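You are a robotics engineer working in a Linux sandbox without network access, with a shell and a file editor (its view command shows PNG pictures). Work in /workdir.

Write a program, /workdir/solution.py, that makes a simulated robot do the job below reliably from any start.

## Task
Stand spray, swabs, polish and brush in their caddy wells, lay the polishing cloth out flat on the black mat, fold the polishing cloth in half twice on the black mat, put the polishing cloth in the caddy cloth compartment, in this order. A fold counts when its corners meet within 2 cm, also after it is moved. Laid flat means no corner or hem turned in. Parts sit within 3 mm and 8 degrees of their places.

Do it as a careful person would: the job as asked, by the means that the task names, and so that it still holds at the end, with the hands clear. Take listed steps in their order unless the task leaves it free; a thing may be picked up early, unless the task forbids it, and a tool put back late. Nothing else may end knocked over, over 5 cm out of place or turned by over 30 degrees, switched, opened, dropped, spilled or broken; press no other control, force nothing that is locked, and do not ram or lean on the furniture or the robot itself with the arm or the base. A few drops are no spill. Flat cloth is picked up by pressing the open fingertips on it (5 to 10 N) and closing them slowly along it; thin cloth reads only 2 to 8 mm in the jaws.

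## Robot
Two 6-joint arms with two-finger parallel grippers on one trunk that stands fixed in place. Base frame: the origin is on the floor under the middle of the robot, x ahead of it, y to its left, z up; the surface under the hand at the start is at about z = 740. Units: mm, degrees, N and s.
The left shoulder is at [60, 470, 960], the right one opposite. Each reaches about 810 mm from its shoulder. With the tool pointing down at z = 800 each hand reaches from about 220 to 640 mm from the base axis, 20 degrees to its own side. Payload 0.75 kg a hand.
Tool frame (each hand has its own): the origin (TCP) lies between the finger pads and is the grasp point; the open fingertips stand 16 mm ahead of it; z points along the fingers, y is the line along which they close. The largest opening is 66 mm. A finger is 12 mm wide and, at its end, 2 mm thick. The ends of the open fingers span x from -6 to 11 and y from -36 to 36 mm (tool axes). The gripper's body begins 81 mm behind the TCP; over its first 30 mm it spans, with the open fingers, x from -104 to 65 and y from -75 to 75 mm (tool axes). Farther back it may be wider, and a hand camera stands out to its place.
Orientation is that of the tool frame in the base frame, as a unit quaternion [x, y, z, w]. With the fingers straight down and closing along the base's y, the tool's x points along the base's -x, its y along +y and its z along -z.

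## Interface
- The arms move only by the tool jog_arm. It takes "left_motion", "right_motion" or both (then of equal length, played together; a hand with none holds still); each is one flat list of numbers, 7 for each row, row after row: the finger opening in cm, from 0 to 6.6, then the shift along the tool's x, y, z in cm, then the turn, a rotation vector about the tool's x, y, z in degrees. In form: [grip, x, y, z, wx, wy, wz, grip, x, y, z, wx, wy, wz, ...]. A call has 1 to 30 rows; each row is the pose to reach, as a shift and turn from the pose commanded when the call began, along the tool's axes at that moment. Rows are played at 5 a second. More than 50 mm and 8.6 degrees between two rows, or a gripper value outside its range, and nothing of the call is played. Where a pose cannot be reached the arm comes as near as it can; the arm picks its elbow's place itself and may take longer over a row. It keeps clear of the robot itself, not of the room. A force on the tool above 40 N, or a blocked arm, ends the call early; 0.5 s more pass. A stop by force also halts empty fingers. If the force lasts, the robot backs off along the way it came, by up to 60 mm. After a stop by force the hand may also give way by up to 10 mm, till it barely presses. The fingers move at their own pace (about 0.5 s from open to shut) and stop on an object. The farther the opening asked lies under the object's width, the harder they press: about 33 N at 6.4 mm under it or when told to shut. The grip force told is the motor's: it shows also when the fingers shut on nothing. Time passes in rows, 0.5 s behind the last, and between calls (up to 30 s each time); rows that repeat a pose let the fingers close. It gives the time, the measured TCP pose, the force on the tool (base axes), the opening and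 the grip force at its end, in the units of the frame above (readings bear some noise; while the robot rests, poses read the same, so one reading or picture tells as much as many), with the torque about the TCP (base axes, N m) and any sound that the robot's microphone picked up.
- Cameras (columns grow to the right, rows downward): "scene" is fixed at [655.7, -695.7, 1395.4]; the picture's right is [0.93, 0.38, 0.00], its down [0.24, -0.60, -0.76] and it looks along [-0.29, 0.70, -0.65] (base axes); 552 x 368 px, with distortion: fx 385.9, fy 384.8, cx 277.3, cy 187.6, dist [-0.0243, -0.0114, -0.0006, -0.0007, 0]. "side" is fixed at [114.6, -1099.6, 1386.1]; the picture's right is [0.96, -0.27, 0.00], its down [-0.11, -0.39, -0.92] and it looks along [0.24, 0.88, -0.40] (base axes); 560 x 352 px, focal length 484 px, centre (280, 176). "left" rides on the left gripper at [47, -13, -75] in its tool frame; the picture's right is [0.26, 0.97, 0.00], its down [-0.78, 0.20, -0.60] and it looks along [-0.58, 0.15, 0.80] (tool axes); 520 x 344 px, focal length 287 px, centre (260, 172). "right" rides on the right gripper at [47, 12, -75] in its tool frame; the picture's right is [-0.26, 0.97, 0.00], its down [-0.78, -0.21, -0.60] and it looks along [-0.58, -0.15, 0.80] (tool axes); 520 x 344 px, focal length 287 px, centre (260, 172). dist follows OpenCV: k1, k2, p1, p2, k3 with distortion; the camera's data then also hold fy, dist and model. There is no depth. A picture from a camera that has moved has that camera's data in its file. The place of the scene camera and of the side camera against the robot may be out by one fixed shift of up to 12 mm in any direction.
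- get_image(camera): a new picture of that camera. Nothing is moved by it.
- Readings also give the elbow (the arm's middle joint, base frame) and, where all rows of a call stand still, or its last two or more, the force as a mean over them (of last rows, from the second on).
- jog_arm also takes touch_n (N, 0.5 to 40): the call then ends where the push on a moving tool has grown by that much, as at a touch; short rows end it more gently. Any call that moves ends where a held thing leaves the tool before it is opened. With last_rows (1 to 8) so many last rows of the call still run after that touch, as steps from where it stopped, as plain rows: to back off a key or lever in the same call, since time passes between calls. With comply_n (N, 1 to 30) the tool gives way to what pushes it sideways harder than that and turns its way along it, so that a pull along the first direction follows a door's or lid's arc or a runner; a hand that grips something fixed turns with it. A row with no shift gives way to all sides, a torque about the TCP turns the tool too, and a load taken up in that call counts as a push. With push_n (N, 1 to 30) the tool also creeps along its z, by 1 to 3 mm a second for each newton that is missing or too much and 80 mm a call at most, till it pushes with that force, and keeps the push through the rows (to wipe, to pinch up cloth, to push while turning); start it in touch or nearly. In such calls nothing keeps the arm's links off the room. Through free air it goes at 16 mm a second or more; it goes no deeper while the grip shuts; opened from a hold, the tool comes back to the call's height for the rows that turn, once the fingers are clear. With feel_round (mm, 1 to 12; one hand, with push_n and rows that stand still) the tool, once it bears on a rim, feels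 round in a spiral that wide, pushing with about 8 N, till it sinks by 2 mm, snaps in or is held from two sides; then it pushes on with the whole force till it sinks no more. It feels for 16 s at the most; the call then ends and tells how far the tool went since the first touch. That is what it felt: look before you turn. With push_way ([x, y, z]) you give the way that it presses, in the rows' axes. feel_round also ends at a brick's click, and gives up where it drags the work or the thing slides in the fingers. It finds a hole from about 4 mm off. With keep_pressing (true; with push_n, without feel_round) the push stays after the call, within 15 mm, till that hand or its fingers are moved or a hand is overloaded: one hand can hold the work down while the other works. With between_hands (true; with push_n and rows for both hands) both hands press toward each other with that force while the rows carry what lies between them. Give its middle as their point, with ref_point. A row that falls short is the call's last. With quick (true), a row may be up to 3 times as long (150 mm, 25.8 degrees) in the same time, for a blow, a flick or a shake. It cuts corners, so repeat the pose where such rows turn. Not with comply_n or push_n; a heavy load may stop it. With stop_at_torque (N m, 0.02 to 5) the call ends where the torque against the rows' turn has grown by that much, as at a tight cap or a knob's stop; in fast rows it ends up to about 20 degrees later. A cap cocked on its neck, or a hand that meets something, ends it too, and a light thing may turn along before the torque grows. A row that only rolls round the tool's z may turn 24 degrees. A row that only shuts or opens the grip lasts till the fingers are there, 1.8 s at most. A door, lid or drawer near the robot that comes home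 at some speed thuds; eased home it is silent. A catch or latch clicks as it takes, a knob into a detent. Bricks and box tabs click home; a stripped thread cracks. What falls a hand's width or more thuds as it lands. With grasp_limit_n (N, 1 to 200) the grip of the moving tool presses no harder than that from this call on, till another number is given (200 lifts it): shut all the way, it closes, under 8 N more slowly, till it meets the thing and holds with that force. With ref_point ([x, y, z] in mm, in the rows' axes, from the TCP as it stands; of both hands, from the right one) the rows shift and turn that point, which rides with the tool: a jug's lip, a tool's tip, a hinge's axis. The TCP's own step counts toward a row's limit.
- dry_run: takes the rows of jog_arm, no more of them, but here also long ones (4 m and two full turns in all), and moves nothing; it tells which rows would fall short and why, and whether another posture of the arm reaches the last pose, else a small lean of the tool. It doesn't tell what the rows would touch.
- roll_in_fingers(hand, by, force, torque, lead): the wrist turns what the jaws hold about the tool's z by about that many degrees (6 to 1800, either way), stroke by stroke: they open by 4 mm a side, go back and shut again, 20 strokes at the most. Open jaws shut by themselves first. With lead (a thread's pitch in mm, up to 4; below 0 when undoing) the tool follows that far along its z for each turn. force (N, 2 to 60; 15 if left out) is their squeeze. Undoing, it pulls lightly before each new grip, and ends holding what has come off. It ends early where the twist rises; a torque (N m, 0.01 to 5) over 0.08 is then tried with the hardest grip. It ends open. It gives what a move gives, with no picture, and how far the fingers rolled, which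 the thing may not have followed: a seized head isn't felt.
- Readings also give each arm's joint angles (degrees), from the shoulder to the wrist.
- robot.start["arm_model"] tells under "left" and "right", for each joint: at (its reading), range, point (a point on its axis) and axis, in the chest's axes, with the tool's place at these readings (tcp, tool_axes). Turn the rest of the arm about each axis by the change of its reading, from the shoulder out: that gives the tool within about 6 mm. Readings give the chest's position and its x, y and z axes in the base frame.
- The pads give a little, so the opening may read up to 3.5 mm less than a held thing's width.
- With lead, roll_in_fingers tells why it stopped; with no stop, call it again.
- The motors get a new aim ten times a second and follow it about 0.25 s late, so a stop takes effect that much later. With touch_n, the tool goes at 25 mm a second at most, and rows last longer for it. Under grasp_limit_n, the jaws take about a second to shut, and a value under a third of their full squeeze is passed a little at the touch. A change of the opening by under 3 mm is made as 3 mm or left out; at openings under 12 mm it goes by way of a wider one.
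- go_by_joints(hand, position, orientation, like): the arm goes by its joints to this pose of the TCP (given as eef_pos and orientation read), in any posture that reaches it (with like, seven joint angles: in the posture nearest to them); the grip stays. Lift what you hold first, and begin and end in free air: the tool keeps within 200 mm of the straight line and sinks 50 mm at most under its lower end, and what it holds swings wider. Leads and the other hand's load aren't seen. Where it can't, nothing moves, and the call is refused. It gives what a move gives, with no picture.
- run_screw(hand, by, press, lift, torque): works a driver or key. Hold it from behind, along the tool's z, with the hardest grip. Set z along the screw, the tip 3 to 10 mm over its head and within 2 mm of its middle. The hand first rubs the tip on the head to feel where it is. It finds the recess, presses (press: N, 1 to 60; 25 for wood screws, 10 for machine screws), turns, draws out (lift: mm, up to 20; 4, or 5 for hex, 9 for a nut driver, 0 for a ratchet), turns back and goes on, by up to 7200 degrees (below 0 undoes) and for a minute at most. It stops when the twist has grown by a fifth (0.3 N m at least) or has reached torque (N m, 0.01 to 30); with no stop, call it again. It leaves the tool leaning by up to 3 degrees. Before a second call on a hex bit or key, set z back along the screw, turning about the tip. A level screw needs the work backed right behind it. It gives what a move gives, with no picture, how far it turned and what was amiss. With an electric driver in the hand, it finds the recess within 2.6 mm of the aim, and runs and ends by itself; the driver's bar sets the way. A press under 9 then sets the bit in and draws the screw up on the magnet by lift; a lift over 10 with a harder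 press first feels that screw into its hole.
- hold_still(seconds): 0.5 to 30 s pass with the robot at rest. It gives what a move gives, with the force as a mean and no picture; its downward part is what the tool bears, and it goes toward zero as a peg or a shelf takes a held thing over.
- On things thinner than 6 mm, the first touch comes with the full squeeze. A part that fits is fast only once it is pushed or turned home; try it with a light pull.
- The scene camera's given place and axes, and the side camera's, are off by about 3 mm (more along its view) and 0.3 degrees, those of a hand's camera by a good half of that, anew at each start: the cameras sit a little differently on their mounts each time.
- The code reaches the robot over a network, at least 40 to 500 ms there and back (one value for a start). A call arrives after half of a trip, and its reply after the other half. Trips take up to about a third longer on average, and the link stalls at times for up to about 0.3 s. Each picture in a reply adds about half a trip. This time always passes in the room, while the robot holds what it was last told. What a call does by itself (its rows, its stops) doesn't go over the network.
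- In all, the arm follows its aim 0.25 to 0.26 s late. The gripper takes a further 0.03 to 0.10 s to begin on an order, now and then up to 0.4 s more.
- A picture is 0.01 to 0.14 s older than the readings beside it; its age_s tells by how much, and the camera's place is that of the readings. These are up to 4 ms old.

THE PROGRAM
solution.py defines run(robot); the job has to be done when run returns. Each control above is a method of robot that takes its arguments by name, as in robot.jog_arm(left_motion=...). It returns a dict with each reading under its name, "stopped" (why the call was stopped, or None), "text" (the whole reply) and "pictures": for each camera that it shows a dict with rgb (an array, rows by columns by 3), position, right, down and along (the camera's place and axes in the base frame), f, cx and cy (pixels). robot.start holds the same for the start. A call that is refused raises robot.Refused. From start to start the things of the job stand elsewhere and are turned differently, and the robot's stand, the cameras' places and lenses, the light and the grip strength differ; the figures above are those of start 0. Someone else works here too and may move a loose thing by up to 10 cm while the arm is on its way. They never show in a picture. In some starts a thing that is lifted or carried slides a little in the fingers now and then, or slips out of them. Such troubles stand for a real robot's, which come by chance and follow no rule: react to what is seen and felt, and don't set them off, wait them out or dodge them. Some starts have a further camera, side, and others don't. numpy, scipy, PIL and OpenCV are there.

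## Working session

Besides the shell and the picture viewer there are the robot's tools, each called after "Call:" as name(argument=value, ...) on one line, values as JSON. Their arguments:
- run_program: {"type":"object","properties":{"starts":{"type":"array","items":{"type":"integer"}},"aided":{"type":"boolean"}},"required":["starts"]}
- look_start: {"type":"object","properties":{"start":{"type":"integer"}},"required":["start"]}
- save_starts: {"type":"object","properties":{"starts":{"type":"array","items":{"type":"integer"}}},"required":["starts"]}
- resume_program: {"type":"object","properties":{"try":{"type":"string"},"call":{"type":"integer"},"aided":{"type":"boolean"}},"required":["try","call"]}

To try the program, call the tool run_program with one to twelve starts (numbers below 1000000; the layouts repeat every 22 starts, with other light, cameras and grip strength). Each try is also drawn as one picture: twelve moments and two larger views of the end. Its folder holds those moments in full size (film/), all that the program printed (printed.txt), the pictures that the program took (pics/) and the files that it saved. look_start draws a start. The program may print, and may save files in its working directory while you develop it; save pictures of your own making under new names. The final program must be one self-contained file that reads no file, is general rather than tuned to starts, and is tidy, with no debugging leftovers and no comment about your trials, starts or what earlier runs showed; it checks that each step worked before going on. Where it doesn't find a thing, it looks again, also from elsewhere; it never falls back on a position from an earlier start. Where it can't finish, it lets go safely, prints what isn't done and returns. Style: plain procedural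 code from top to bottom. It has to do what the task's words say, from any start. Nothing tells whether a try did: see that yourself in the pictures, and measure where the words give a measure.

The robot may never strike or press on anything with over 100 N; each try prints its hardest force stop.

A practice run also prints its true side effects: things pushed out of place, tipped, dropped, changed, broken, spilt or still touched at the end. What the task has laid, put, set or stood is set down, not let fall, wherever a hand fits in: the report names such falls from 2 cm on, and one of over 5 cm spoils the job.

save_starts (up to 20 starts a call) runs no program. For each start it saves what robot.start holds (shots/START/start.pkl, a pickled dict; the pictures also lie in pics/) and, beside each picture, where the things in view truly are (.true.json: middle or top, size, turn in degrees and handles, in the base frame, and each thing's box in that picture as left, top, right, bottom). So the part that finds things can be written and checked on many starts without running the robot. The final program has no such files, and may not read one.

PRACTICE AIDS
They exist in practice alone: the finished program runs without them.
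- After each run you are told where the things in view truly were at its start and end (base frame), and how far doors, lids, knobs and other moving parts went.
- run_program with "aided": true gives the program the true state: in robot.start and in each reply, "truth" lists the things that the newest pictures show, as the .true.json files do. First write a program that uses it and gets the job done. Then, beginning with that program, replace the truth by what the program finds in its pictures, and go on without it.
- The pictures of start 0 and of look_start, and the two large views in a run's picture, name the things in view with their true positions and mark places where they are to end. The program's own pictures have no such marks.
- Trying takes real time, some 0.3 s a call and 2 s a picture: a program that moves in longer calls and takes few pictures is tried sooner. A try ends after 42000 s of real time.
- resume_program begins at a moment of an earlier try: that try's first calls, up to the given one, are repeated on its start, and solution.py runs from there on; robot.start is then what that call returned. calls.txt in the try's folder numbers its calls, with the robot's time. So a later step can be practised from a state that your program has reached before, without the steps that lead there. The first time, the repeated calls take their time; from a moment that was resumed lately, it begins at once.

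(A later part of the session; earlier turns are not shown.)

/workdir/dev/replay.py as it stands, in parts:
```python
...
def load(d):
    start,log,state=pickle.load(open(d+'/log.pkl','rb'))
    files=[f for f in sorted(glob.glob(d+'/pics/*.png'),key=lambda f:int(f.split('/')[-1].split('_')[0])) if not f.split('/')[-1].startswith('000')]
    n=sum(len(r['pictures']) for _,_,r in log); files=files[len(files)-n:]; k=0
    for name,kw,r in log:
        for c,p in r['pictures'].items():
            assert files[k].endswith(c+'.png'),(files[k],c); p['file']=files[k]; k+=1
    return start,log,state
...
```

View /workdir/view/a.png

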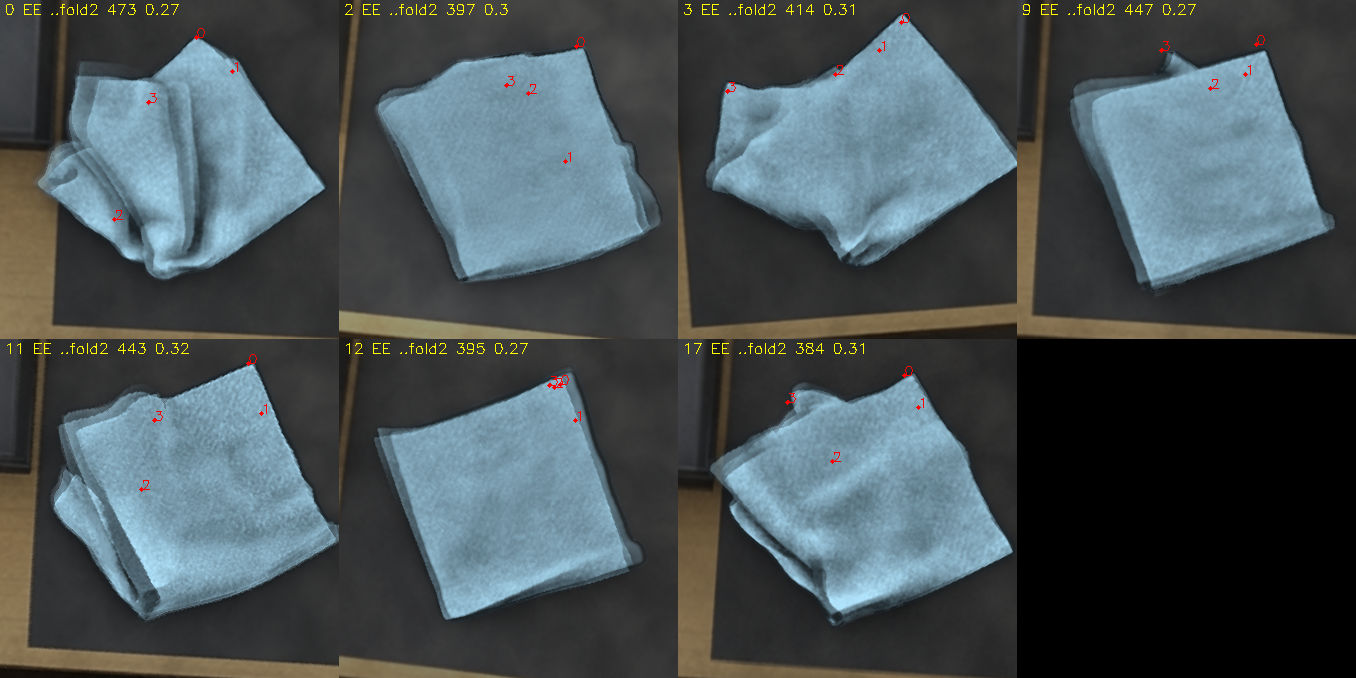

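```bash
cd /workdir && grep -n "SEE\|pressed\|shut\|lifted\|hang" runs/019_start12/dbg.txt | tail -13 | cut -c1-230; ls runs/019_start12/pics | tail -32 | tr '\n' ' '; cat dev/enh.py; cat dev/mont.py
```

```text
83:[328 t528] lifted [2.2, 2.2] ('D', 6, 20, 287, 294, 301, 281)
84:[332 t535] hang [2.2, 2.2] ('D', 10, 18, 286, 294, 301, 279)
88:[351 t569] SEE ['fold1'] 0.51 153.97 312.10 12.82 -33.88 [-73.4  21. ] ([[541, -10, 744], [371, -244, 755], [364, -259, 741], [518, -7, 752]], 0.51, 756.0) ('D', 24, 21, 289, 295, 305, 278)
93:[366 t591] pressed {'left': (array([-34.6,  16. ]), array([-0.2,  1.7,  2.5]), ''), 'right': (array([-34.6,   0. ]), array([-2.4, -1.2,  1.1]), '')}
94:[367 t601] shut [2.4, 4.3]
96:[371 t606] lifted [2.2, 4.3] ('D', 17, 24, 43, 36, 28, 49)
97:[375 t613] hang [2.2, 4.3] ('D', 16, 21, 37, 34, 26, 43)
98:[395 t654] SEE ['fold2'] 0.26 159.76 150.97 4.01 19.11 [-100.9   69. ] ([[471, -85, 754], [443, -97, 741], [469, -81, 743], [470, -77, 752]], 0.27, 763.0) ('D', 8, 30, 33, 9, 11, 35)
102:[405 t669] pressed {'left': (array([-70.9,   4. ]), array([-0.2,  0.2,  4. ]), '')}
103:[406 t678] shut [3.4]
105:[410 t684] lifted [3.1] ('D', 45, 25, 90, 33, 77, 51)
106:[414 t693] hang [3.1] ('D', 18, 23, 47, 35, 36, 54)
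107:[434 t737] SEE ['stow'] 0.23 145.76 162.47 18.98 65.17 [  5.6 298. ] ([[532, 82, 745], [531, 152, 745], [549, 131, 745], [544, 85, 749]], 0.23, 782.0) ('D', 13, 27, 70, 46, 51, 68)
423_scene.json 423_scene.png 425_left.json 425_left.png 427_left.json 427_left.png 430_right.json 430_right.png 432_right.json 432_right.png 434_scene.json 434_scene.png 436_left.json 436_left.png 444_left.json 444_left.png 449_scene.json 449_scene.png 453_scene.json 453_scene.png 462_scene.json 462_scene.png 464_left.json 464_left.png 466_left.json 466_left.png 469_right.json 469_right.png 471_right.json 471_right.png 473_scene.json 473_scene.png """enh.py out cols crop(x0,y0,x1,y1) scale files: contrast-enhanced cloth crops"""
import sys,cv2,numpy as np
out,cols,crop,scale=sys.argv[1:5]; x0,y0,x1,y1=map(int,crop.split(',')); tiles=[]
for f in sys.argv[5:]:
    im=cv2.imread(f).astype(np.float32)[y0:y1,x0:x1]; b,g,r=np.moveaxis(im,-1,0); m=(b-r)>30
    L=cv2.GaussianBlur(im.mean(2),(0,0),0.8)
    if m.sum()>100:
        med=np.median(L[m]); e=np.clip(150+(L-med)*4,0,255); im=np.where(m[...,None],np.stack([e,e*0.9,e*0.7],-1),im)
    im=cv2.resize(im.astype(np.uint8),None,fx=float(scale),fy=float(scale),interpolation=cv2.INTER_CUBIC)
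    cv2.putText(im,f.split('/')[-3][:3]+' '+f.split('/')[-1][:-4],(4,14),0,0.5,(0,0,255),1); tiles.append(im)
cols=int(cols); tiles+=[tiles[0]*0]*(-len(tiles)%cols)
cv2.imwrite(out,np.vstack([np.hstack(tiles[i:i+cols]) for i in range(0,len(tiles),cols)]))
import sys,cv2,numpy as np,glob
def mont(ims,cols,out,size=None):
    size=size or (ims[0].shape[1],ims[0].shape[0])
    ims=[cv2.resize(i,size,interpolation=cv2.INTER_AREA if i.shape[1]>size[0] else cv2.INTER_CUBIC) for i in ims]
    while len(ims)%cols: ims.append(np.zeros_like(ims[0]))
    cv2.imwrite(out,np.vstack([np.hstack(ims[r:r+cols]) for r in range(0,len(ims),cols)]))
if __name__=='__main__':
    out=sys.argv[1]; cols=int(sys.argv[2]); w=int(sys.argv[3]); ims=[]
    for f in sys.argv[4:]:
        im=cv2.imread(f); im=cv2.resize(im,(w,w*2//3),interpolation=cv2.INTER_CUBIC if w>im.shape[1] else cv2.INTER_AREA)
        cv2.putText(im,f.split('/')[-1][:-4],(3,14),0,0.5,(0,0,255),1); ims.append(im)
    mont(ims,cols,out)
```

```bash
cd /workdir
d=runs/019_start12/pics; python3 dev/enh.py view/a.png 4 130,70,400,290 1.3 $d/434_scene.png $d/449_scene.png $d/453_scene.png $d/473_scene.png; python3 dev/mont.py view/b.png 4 350 $d/436_left.png $d/444_left.png $d/464_left.png $d/466_left.png; python3 -c "
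import cv2,numpy as np
a=cv2.imread('view/a.png'); b=cv2.imread('view/b.png'); b=cv2.resize(b,(a.shape[1],b.shape[0])); cv2.imwrite('view/a.png',np.vstack([a,b]))"
```

```text
(no output)
```

View /workdir/view/a.png

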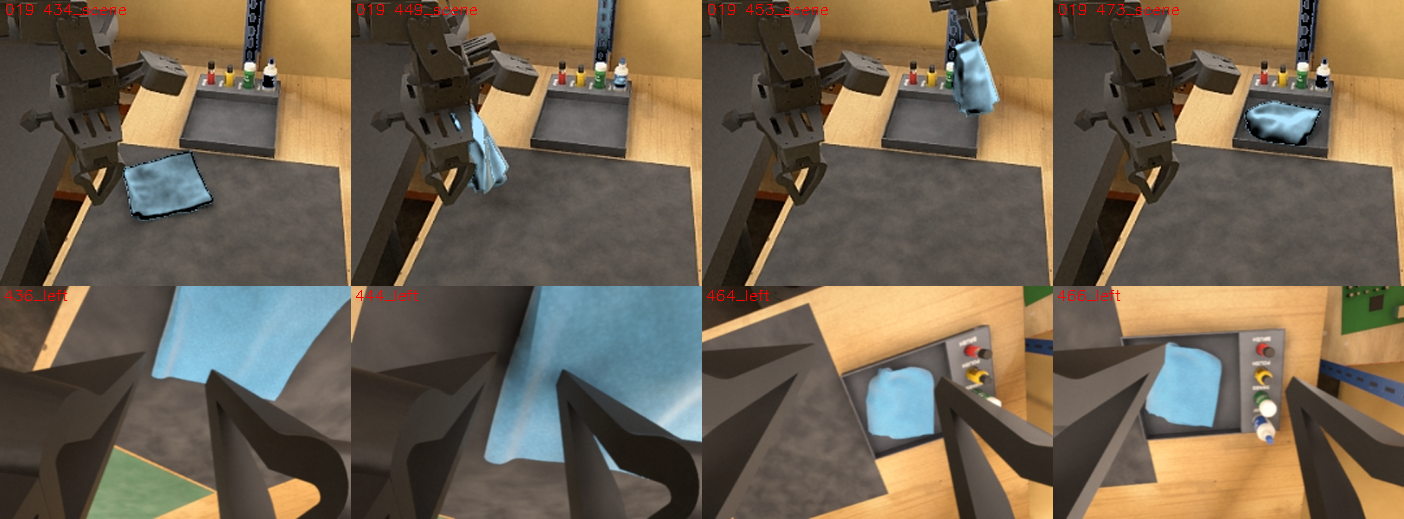

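```bash
cd /workdir && python3 dev/ortho.py view/a.png 3 'runs/019_start2,runs/019_start12,runs/019_start17' "SEE ..spread,SEE ..fold1" -1,-2,-3,-4 190 1.2; for s in 2 12 17; do grep -h "SEE \[.\(spread\|fold1\)" runs/019_start$s/dbg.txt | sed 's/.*(\[\[/[[/' | cut -c1-130; done
```

```text
[[590, 25, 741], [545, -263, 742], [260, -237, 742], [295, 53, 742]], 0.98, 747.0) ('D', 296, 286, 291, 292, 421, 402)
[[564, -10, 745], [392, -246, 747], [387, -257, 741], [556, -12, 741]], 0.51, 751.0) ('D', 9, 13, 292, 297, 303, 285)
[[566, 25, 741], [513, -260, 750], [234, -233, 742], [270, 58, 744]], 0.98, 750.0) ('D', 297, 280, 290, 293, 420, 400)
[[541, -10, 744], [371, -244, 755], [364, -259, 741], [518, -7, 752]], 0.51, 756.0) ('D', 24, 21, 289, 295, 305, 278)
[[539, 61, 741], [528, -229, 743], [243, -236, 741], [248, 57, 741]], 0.98, 749.0) ('D', 291, 285, 290, 293, 419, 400)
[[542, 8, 742], [387, -239, 747], [377, -250, 741], [537, 1, 741]], 0.52, 755.0) ('D', 8, 16, 291, 297, 306, 283)
```

View /workdir/view/a.png

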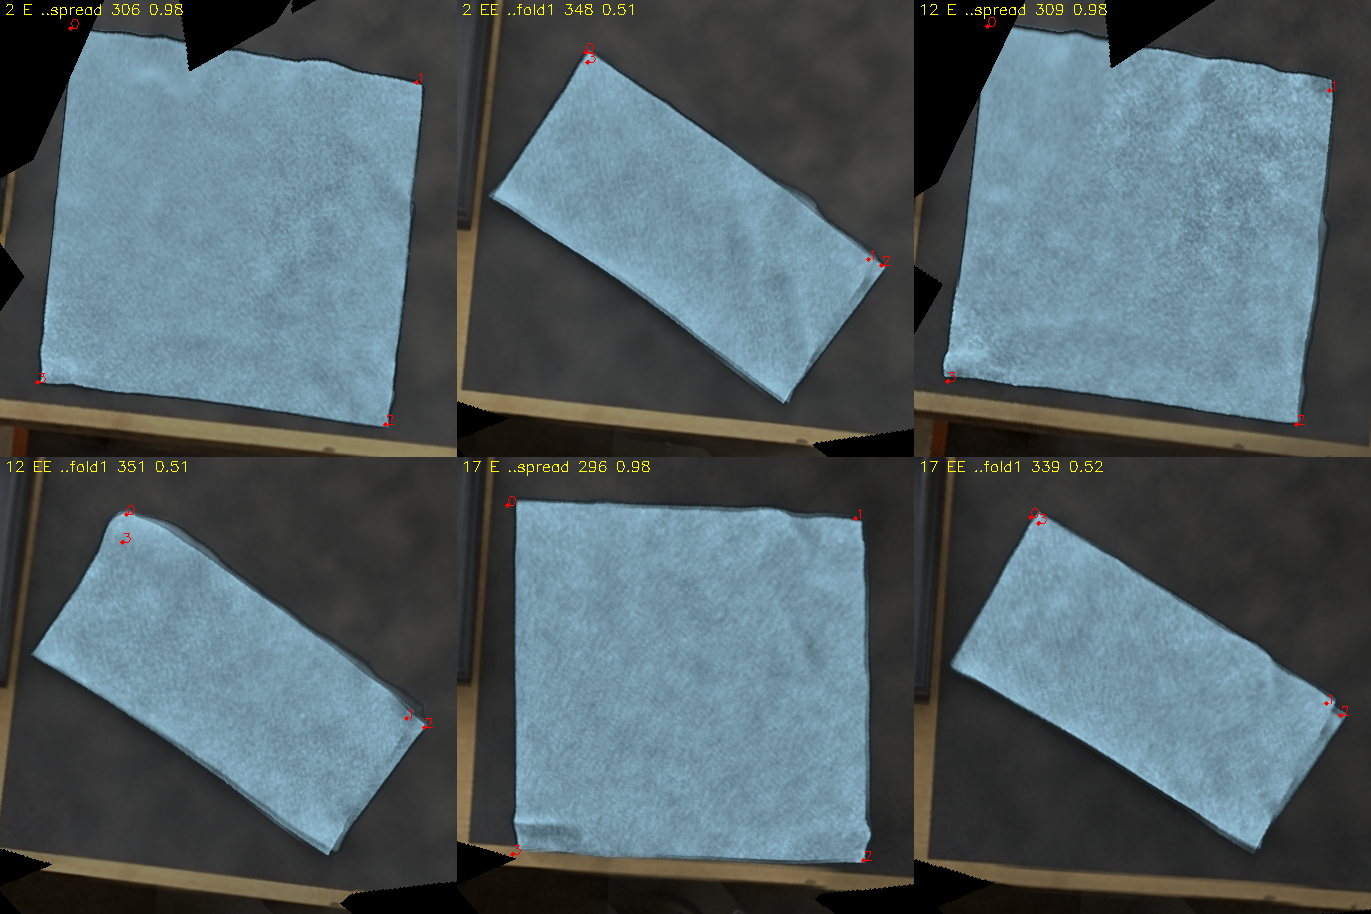

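```bash
cd /workdir
cat > dev/t_oor.py <<'E'
import sys,glob,re,pickle,numpy as np
from scipy.spatial.transform import Rotation as R
np.set_printoptions(precision=0,suppress=True,linewidth=200)
for d in sys.argv[1:]:
    start,log,state=pickle.load(open(d+'/log.pkl','rb')); last=-9
    for i,(n,kw,r) in enumerate(log):
        for l in r.get('text','').split('\n'):
            if 'out of reach' in l and i>last+2:
                h=l.split()[0]; a=R.from_quat(r[h+'_orientation']).as_matrix(); last=i
                print(d[9:],i+1,h,l[l.index('(row'):][:75].replace('the arm would meet the','').replace('degrees',''),np.array(r[h+'_eef_pos']),'x',np.round(a[:,0]*100),'z',np.round(a[:,2]*100),'elb',np.array(r[h+'_elbow']))
E
python3 dev/t_oor.py runs/019_start* | grep -v 'other arm' | head -24 | cut -c1-200; echo; python3 dev/t_oor.py runs/019_start{2,9,11,17,20} | grep 'other arm' | head -12| cut -c1-200
```

```text
start0 293 left (row 6:  robot's body; short by 6.0 mm and 0.0 degree [274.  76. 778.] x [  5. 100.   1.] z [ 33.  -1. -94.] elb [ 134.  273. 1182.]
start0 296 left (row 1:  robot's body; short by 5.0 mm and 0.0 degree [274.  76. 778.] x [  5. 100.   1.] z [ 33.  -1. -94.] elb [ 134.  273. 1182.]
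start0 414 right (row 1:  robot's body; short by 6.0 mm and 0.0 degree [ 266. -142.  773.] x [-59. -81.   1.] z [ 25. -20. -95.] elb [ 139. -284. 1189.]
start11 278 right (row 5:  robot's body; short by 13.0 mm and 1.0 degre [ 274. -187.  779.] x [  -1. -100.    2.] z [ 32.  -2. -95.] elb [ 134. -328. 1220.]
start11 281 left (row 1:  robot's body; short by 6.0 mm and 0.0 degree [278.  61. 781.] x [12. 99.  4.] z [ 38.  -1. -92.] elb [ 131.  264. 1175.]
start11 291 right (row 6: joint 5 at its end (1 is at the shoulder); short by 11.0 mm and 1.0 [ 397. -137. 1048.] x [-69. -67.  27.] z [-20. -19. -96.] elb [ 235. -298. 1142.]
start11 371 right (row 5:  robot's body; short by 13.0 mm and 2.0 degre [ 270. -144.  775.] x [-50. -86.   0.] z [ 28. -17. -95.] elb [ 137. -288. 1194.]
start11 374 right (row 1:  robot's body; short by 8.0 mm and 0.0 degree [ 270. -144.  775.] x [-50. -87.   0.] z [ 28. -17. -94.] elb [ 137. -288. 1194.]
start12 334 right (row 5:  robot's body; short by 5.0 mm and 1.0 degree [ 262. -169.  774.] x [-66. -75.  -2.] z [ 25. -20. -95.] elb [ 137. -297. 1200.]
start17 278 right (row 5:  robot's body; short by 5.0 mm and 0.0 degree [ 271. -216.  782.] x [  -4. -100.    0.] z [ 31.  -2. -95.] elb [ 132. -345. 1230.]
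start17 281 right (row 1:  robot's body; short by 8.0 mm and 0.0 degree [ 271. -216.  782.] x [  -4. -100.    0.] z [ 31.  -2. -95.] elb [ 132. -345. 1230.]
start17 291 right (row 5: joint 5 at its end (1 is at the shoulder); short by 4.0 mm and 1.0  [ 377. -156. 1061.] x [-66. -67.  33.] z [-29. -19. -94.] elb [ 223. -317. 1169.]
start17 322 right (row 5:  robot's body; short by 7.0 mm and 1.0 degree [ 266. -170.  774.] x [-53. -85.   1.] z [ 25. -17. -95.] elb [ 138. -302. 1203.]
start17 371 left (row 1:  robot's body; short by 7.0 mm and 0.0 degree [291.  -4. 762.] x [-27.  94. -21.] z [ 45.  -7. -89.] elb [ 134.  229. 1133.]
start20 298 right (row 2:  robot's body; short by 0.0 mm and 0.0 degree [239.  34. 762.] x [ 23. -95. -23.] z [ -3.  23. -97.] elb [ 155. -236. 1133.]
start3 279 left (row 1:  robot's body; short by 8.0 mm and 0.0 degree [280. 105. 779.] x [-10.  99.   3.] z [ 33.   7. -94.] elb [ 137.  280. 1187.]
start9 375 right (row 4:  robot's body; short by 4.0 mm and 1.0 degree [ 270. -146.  781.] x [-49. -87.  -7.] z [ 29.  -9. -95.] elb [ 135. -302. 1204.]
start9 378 right (row 1:  robot's body; short by 7.0 mm and 0.0 degree [ 270. -146.  781.] x [-49. -87.  -7.] z [ 29.  -9. -95.] elb [ 135. -302. 1204.]
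start9 407 right (row 6:  robot's body; short by 0.0 mm and 0.0 degree [459. -99. 759.] x [-89.  46.  -5.] z [   6.    3. -100.] elb [ 256. -285. 1104.]
start9 437 left (row 9: joint 5 at its end (1 is at the shoulder); short by 20.0 mm and 2.0 [ 248.   45. 1088.] x [-49.  85.  21.] z [-13.  16. -98.] elb [ 158.  260. 1159.]

start2 369 right (row 8:  other arm; short by 3.0 mm and 1.0 ) [516. -78. 925.] x [-59.  80.  -7.] z [ 19.   6. -98.] elb [ 255. -292. 1114.]
start2 373 right (row 10:  other arm; short by 4.0 mm and 0.0 ) [ 432. -110.  808.] x [-53.  85.  -5.] z [ 14.   3. -99.] elb [ 223. -302. 1156.]
start2 376 right (row 1:  other arm; short by 4.0 mm and 1.0 ) [ 369. -120.  819.] x [-48.  88.  -3.] z [ 26.  11. -96.] elb [ 175. -324. 1203.]
start2 379 right (row 2:  other arm; short by 4.0 mm and 0.0 ) [ 366. -121.  806.] x [-46.  89.  -2.] z [ 30.  14. -94.] elb [ 174. -321. 1202.]
start2 382 right (row 1:  other arm; short by 3.0 mm and 0.0 ) [ 362. -121.  791.] x [-46.  89.  -1.] z [ 31.  15. -94.] elb [ 177. -315. 1196.]
start9 400 right (row 1:  other arm; short by 3.0 mm and 0.0 ) [459. -99. 797.] x [-89.  46.  -4.] z [   6.    3. -100.] elb [ 249. -292. 1122.]
start9 403 right (row 1:  other arm; short by 5.0 mm and 0.0 ) [458. -99. 790.] x [-89.  46.  -4.] z [   6.    3. -100.] elb [ 250. -291. 1120.]
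start9 415 right (row 7:  other arm; short by 9.0 mm and 4.0 ) [489. -53. 930.] x [-72.  69.  -6.] z [ 16.   9. -98.] elb [ 245. -284. 1117.]
start9 419 left (row 3:  other arm; short by 10.0 mm and 1.0 ) [417.  52. 899.] x [-54.  80. -27.] z [ 19. -20. -96.] elb [ 195.  310. 1183.]
start9 422 left (row 1:  other arm; short by 4.0 mm and 0.0 ) [324.  -2. 848.] x [-45.  85. -27.] z [ 38. -10. -92.] elb [ 146.  264. 1169.]
start9 425 left (row 1:  other arm; short by 5.0 mm and 1.0 ) [319.  -2. 844.] x [-44.  86. -27.] z [ 39.  -9. -92.] elb [ 143.  263. 1169.]
start9 428 left (row 1:  other arm; short by 5.0 mm and 0.0 ) [315.  -1. 840.] x [-44.  86. -27.] z [ 39.  -9. -92.] elb [ 142.  261. 1168.]
```

```bash
cd /workdir; python3 dev/ortho.py view/a.png 6 'runs/019_start19,runs/019_start1' "SEE" -1,-2,-3,-4 200 0.62; for s in 1 19; do grep -h "corners\|draw_flat" runs/019_start$s/dbg.txt | sed 's/np.float64//g; s/array//g; s/[(),]//g; s/  */ /g' | cut -c1-210; done
```

```text
[210 t234] corners [[636.4 7.1] 0.31 [611.5 -5.9] 0.15 [ 469.6 -120.6] 0.59] pairs [0.06 0.01 0.01]
[247 t289] corners [[ 415. -241.5] 0.9 [295.2 31.5] 0.97] pairs [0.88 0.01 0.01]
[278 t333] corners [[294.7 0.6] 0.1 [ 404.6 -235.7] 0.87 [ 594. -117.1] 0.2 [580.4 83.6] 0.77 [285.4 38.8] 0.24] pairs [0.2 0.19 0.06]
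[306 t375] corners [[ 397. -239.7] 0.87 [ 594.4 -120.6] 0.18 [580.3 83.5] 0.77 [288.8 39. ] 0.23] pairs [0.2 0.16 0.04]
[342 t431] corners [[ 308. -162.8] 0.29 [ 312.7 -197.1] 0.27 [ 587. -186.3] 0.53 [575.1 87.7] 0.82 [284.8 39.2] 0.2] pairs [0.15 0.13 0.09]
[391 t511] draw_flat 100.82 {'left': [-46. 136.3] [101.8 -7. ] 'right': [ -14. -136.3] [99.5 -4.4]}
[420 t554] draw_flat 7.19 {'left': [-46. 133.6] [8.3 2.5] 'right': [ -14. -133.6] [ 6.3 -0.3]}
[420 t554] corners [[393.5 95.9] 0.1] pairs [0.01 0.0 0.0]
[455 t615] draw_flat 29.59 {'left': [-22. 136.5] [ 35.5 -11.5] 'right': [ -14. -136.5] [ 21.9 -10.5]}
[484 t656] draw_flat 5.25 {'left': [-30. 132.6] [6.1 0.6] 'right': [ -14. -132.6] [ 4.1 -4.4]}
[484 t656] corners [[ 372.4 -235.6] 0.11 [645.7 81.1] 0.32] pairs [0.01 0.0 0.0]
[220 t224] corners [[ 372.2 -193.5] 0.11 [ 567.6 -264.1] 0.7 [488.9 -2. ] 0.49 [467. -17.8] 0.16 [ 369.2 -146.6] 0.19] pairs [0.13 0.07 0.03]
[257 t276] corners [[ 318.9 -212.6] 0.18 [493.1 -7.3] 0.2 [336.8 -89.9] 0.54 [ 288.3 -178.8] 0.39] pairs [0.06 0.01 0.01]
[295 t327] corners [[254.8 -78.5] 0.67 [ 477.8 -124.4] 0.12 [514.7 2.7] 0.12 [321.6 55.2] 0.25 [258.4 -18.6] 0.17] pairs [0.06 0.02 0.01]
[344 t403] draw_flat 110.00 {'left': [-30. 133.5] [117.2 -44.6] 'right': [ -14. -133.5] [ 94.2 -47.5]}
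[383 t456] draw_flat 26.59 {'left': [-22. 136.9] [ 30. -13.2] 'right': [ -14. -136.9] [21.2 -8.8]}
[422 t507] corners [[ 308.4 -205.1] 0.69 [ 599.8 -232. ] 0.39 [635.6 56.4] 0.72 [389.3 82.7] 0.14 [335.5 22.3] 0.11] pairs [0.22 0.08 0.07]
[459 t560] corners [[ 255. -183.7] 0.86 [ 564.3 -147.8] 0.84 [429. 57.9] 0.19 [349.8 25.7] 0.11] pairs [0.12 0.11 0.02]
[496 t617] corners [[ 278.3 -206.4] 0.85 [ 366.5 -184.4] 0.35 [366. 76.1] 0.26 [273. 91.] 0.23] pairs [0.12 0.03 0.01]
[546 t699] corners [[305.6 -7. ] 0.35 [520.2 -53.6] 0.35 [284.8 84.4] 0.51] pairs [0.14 0.02 0.0]
```

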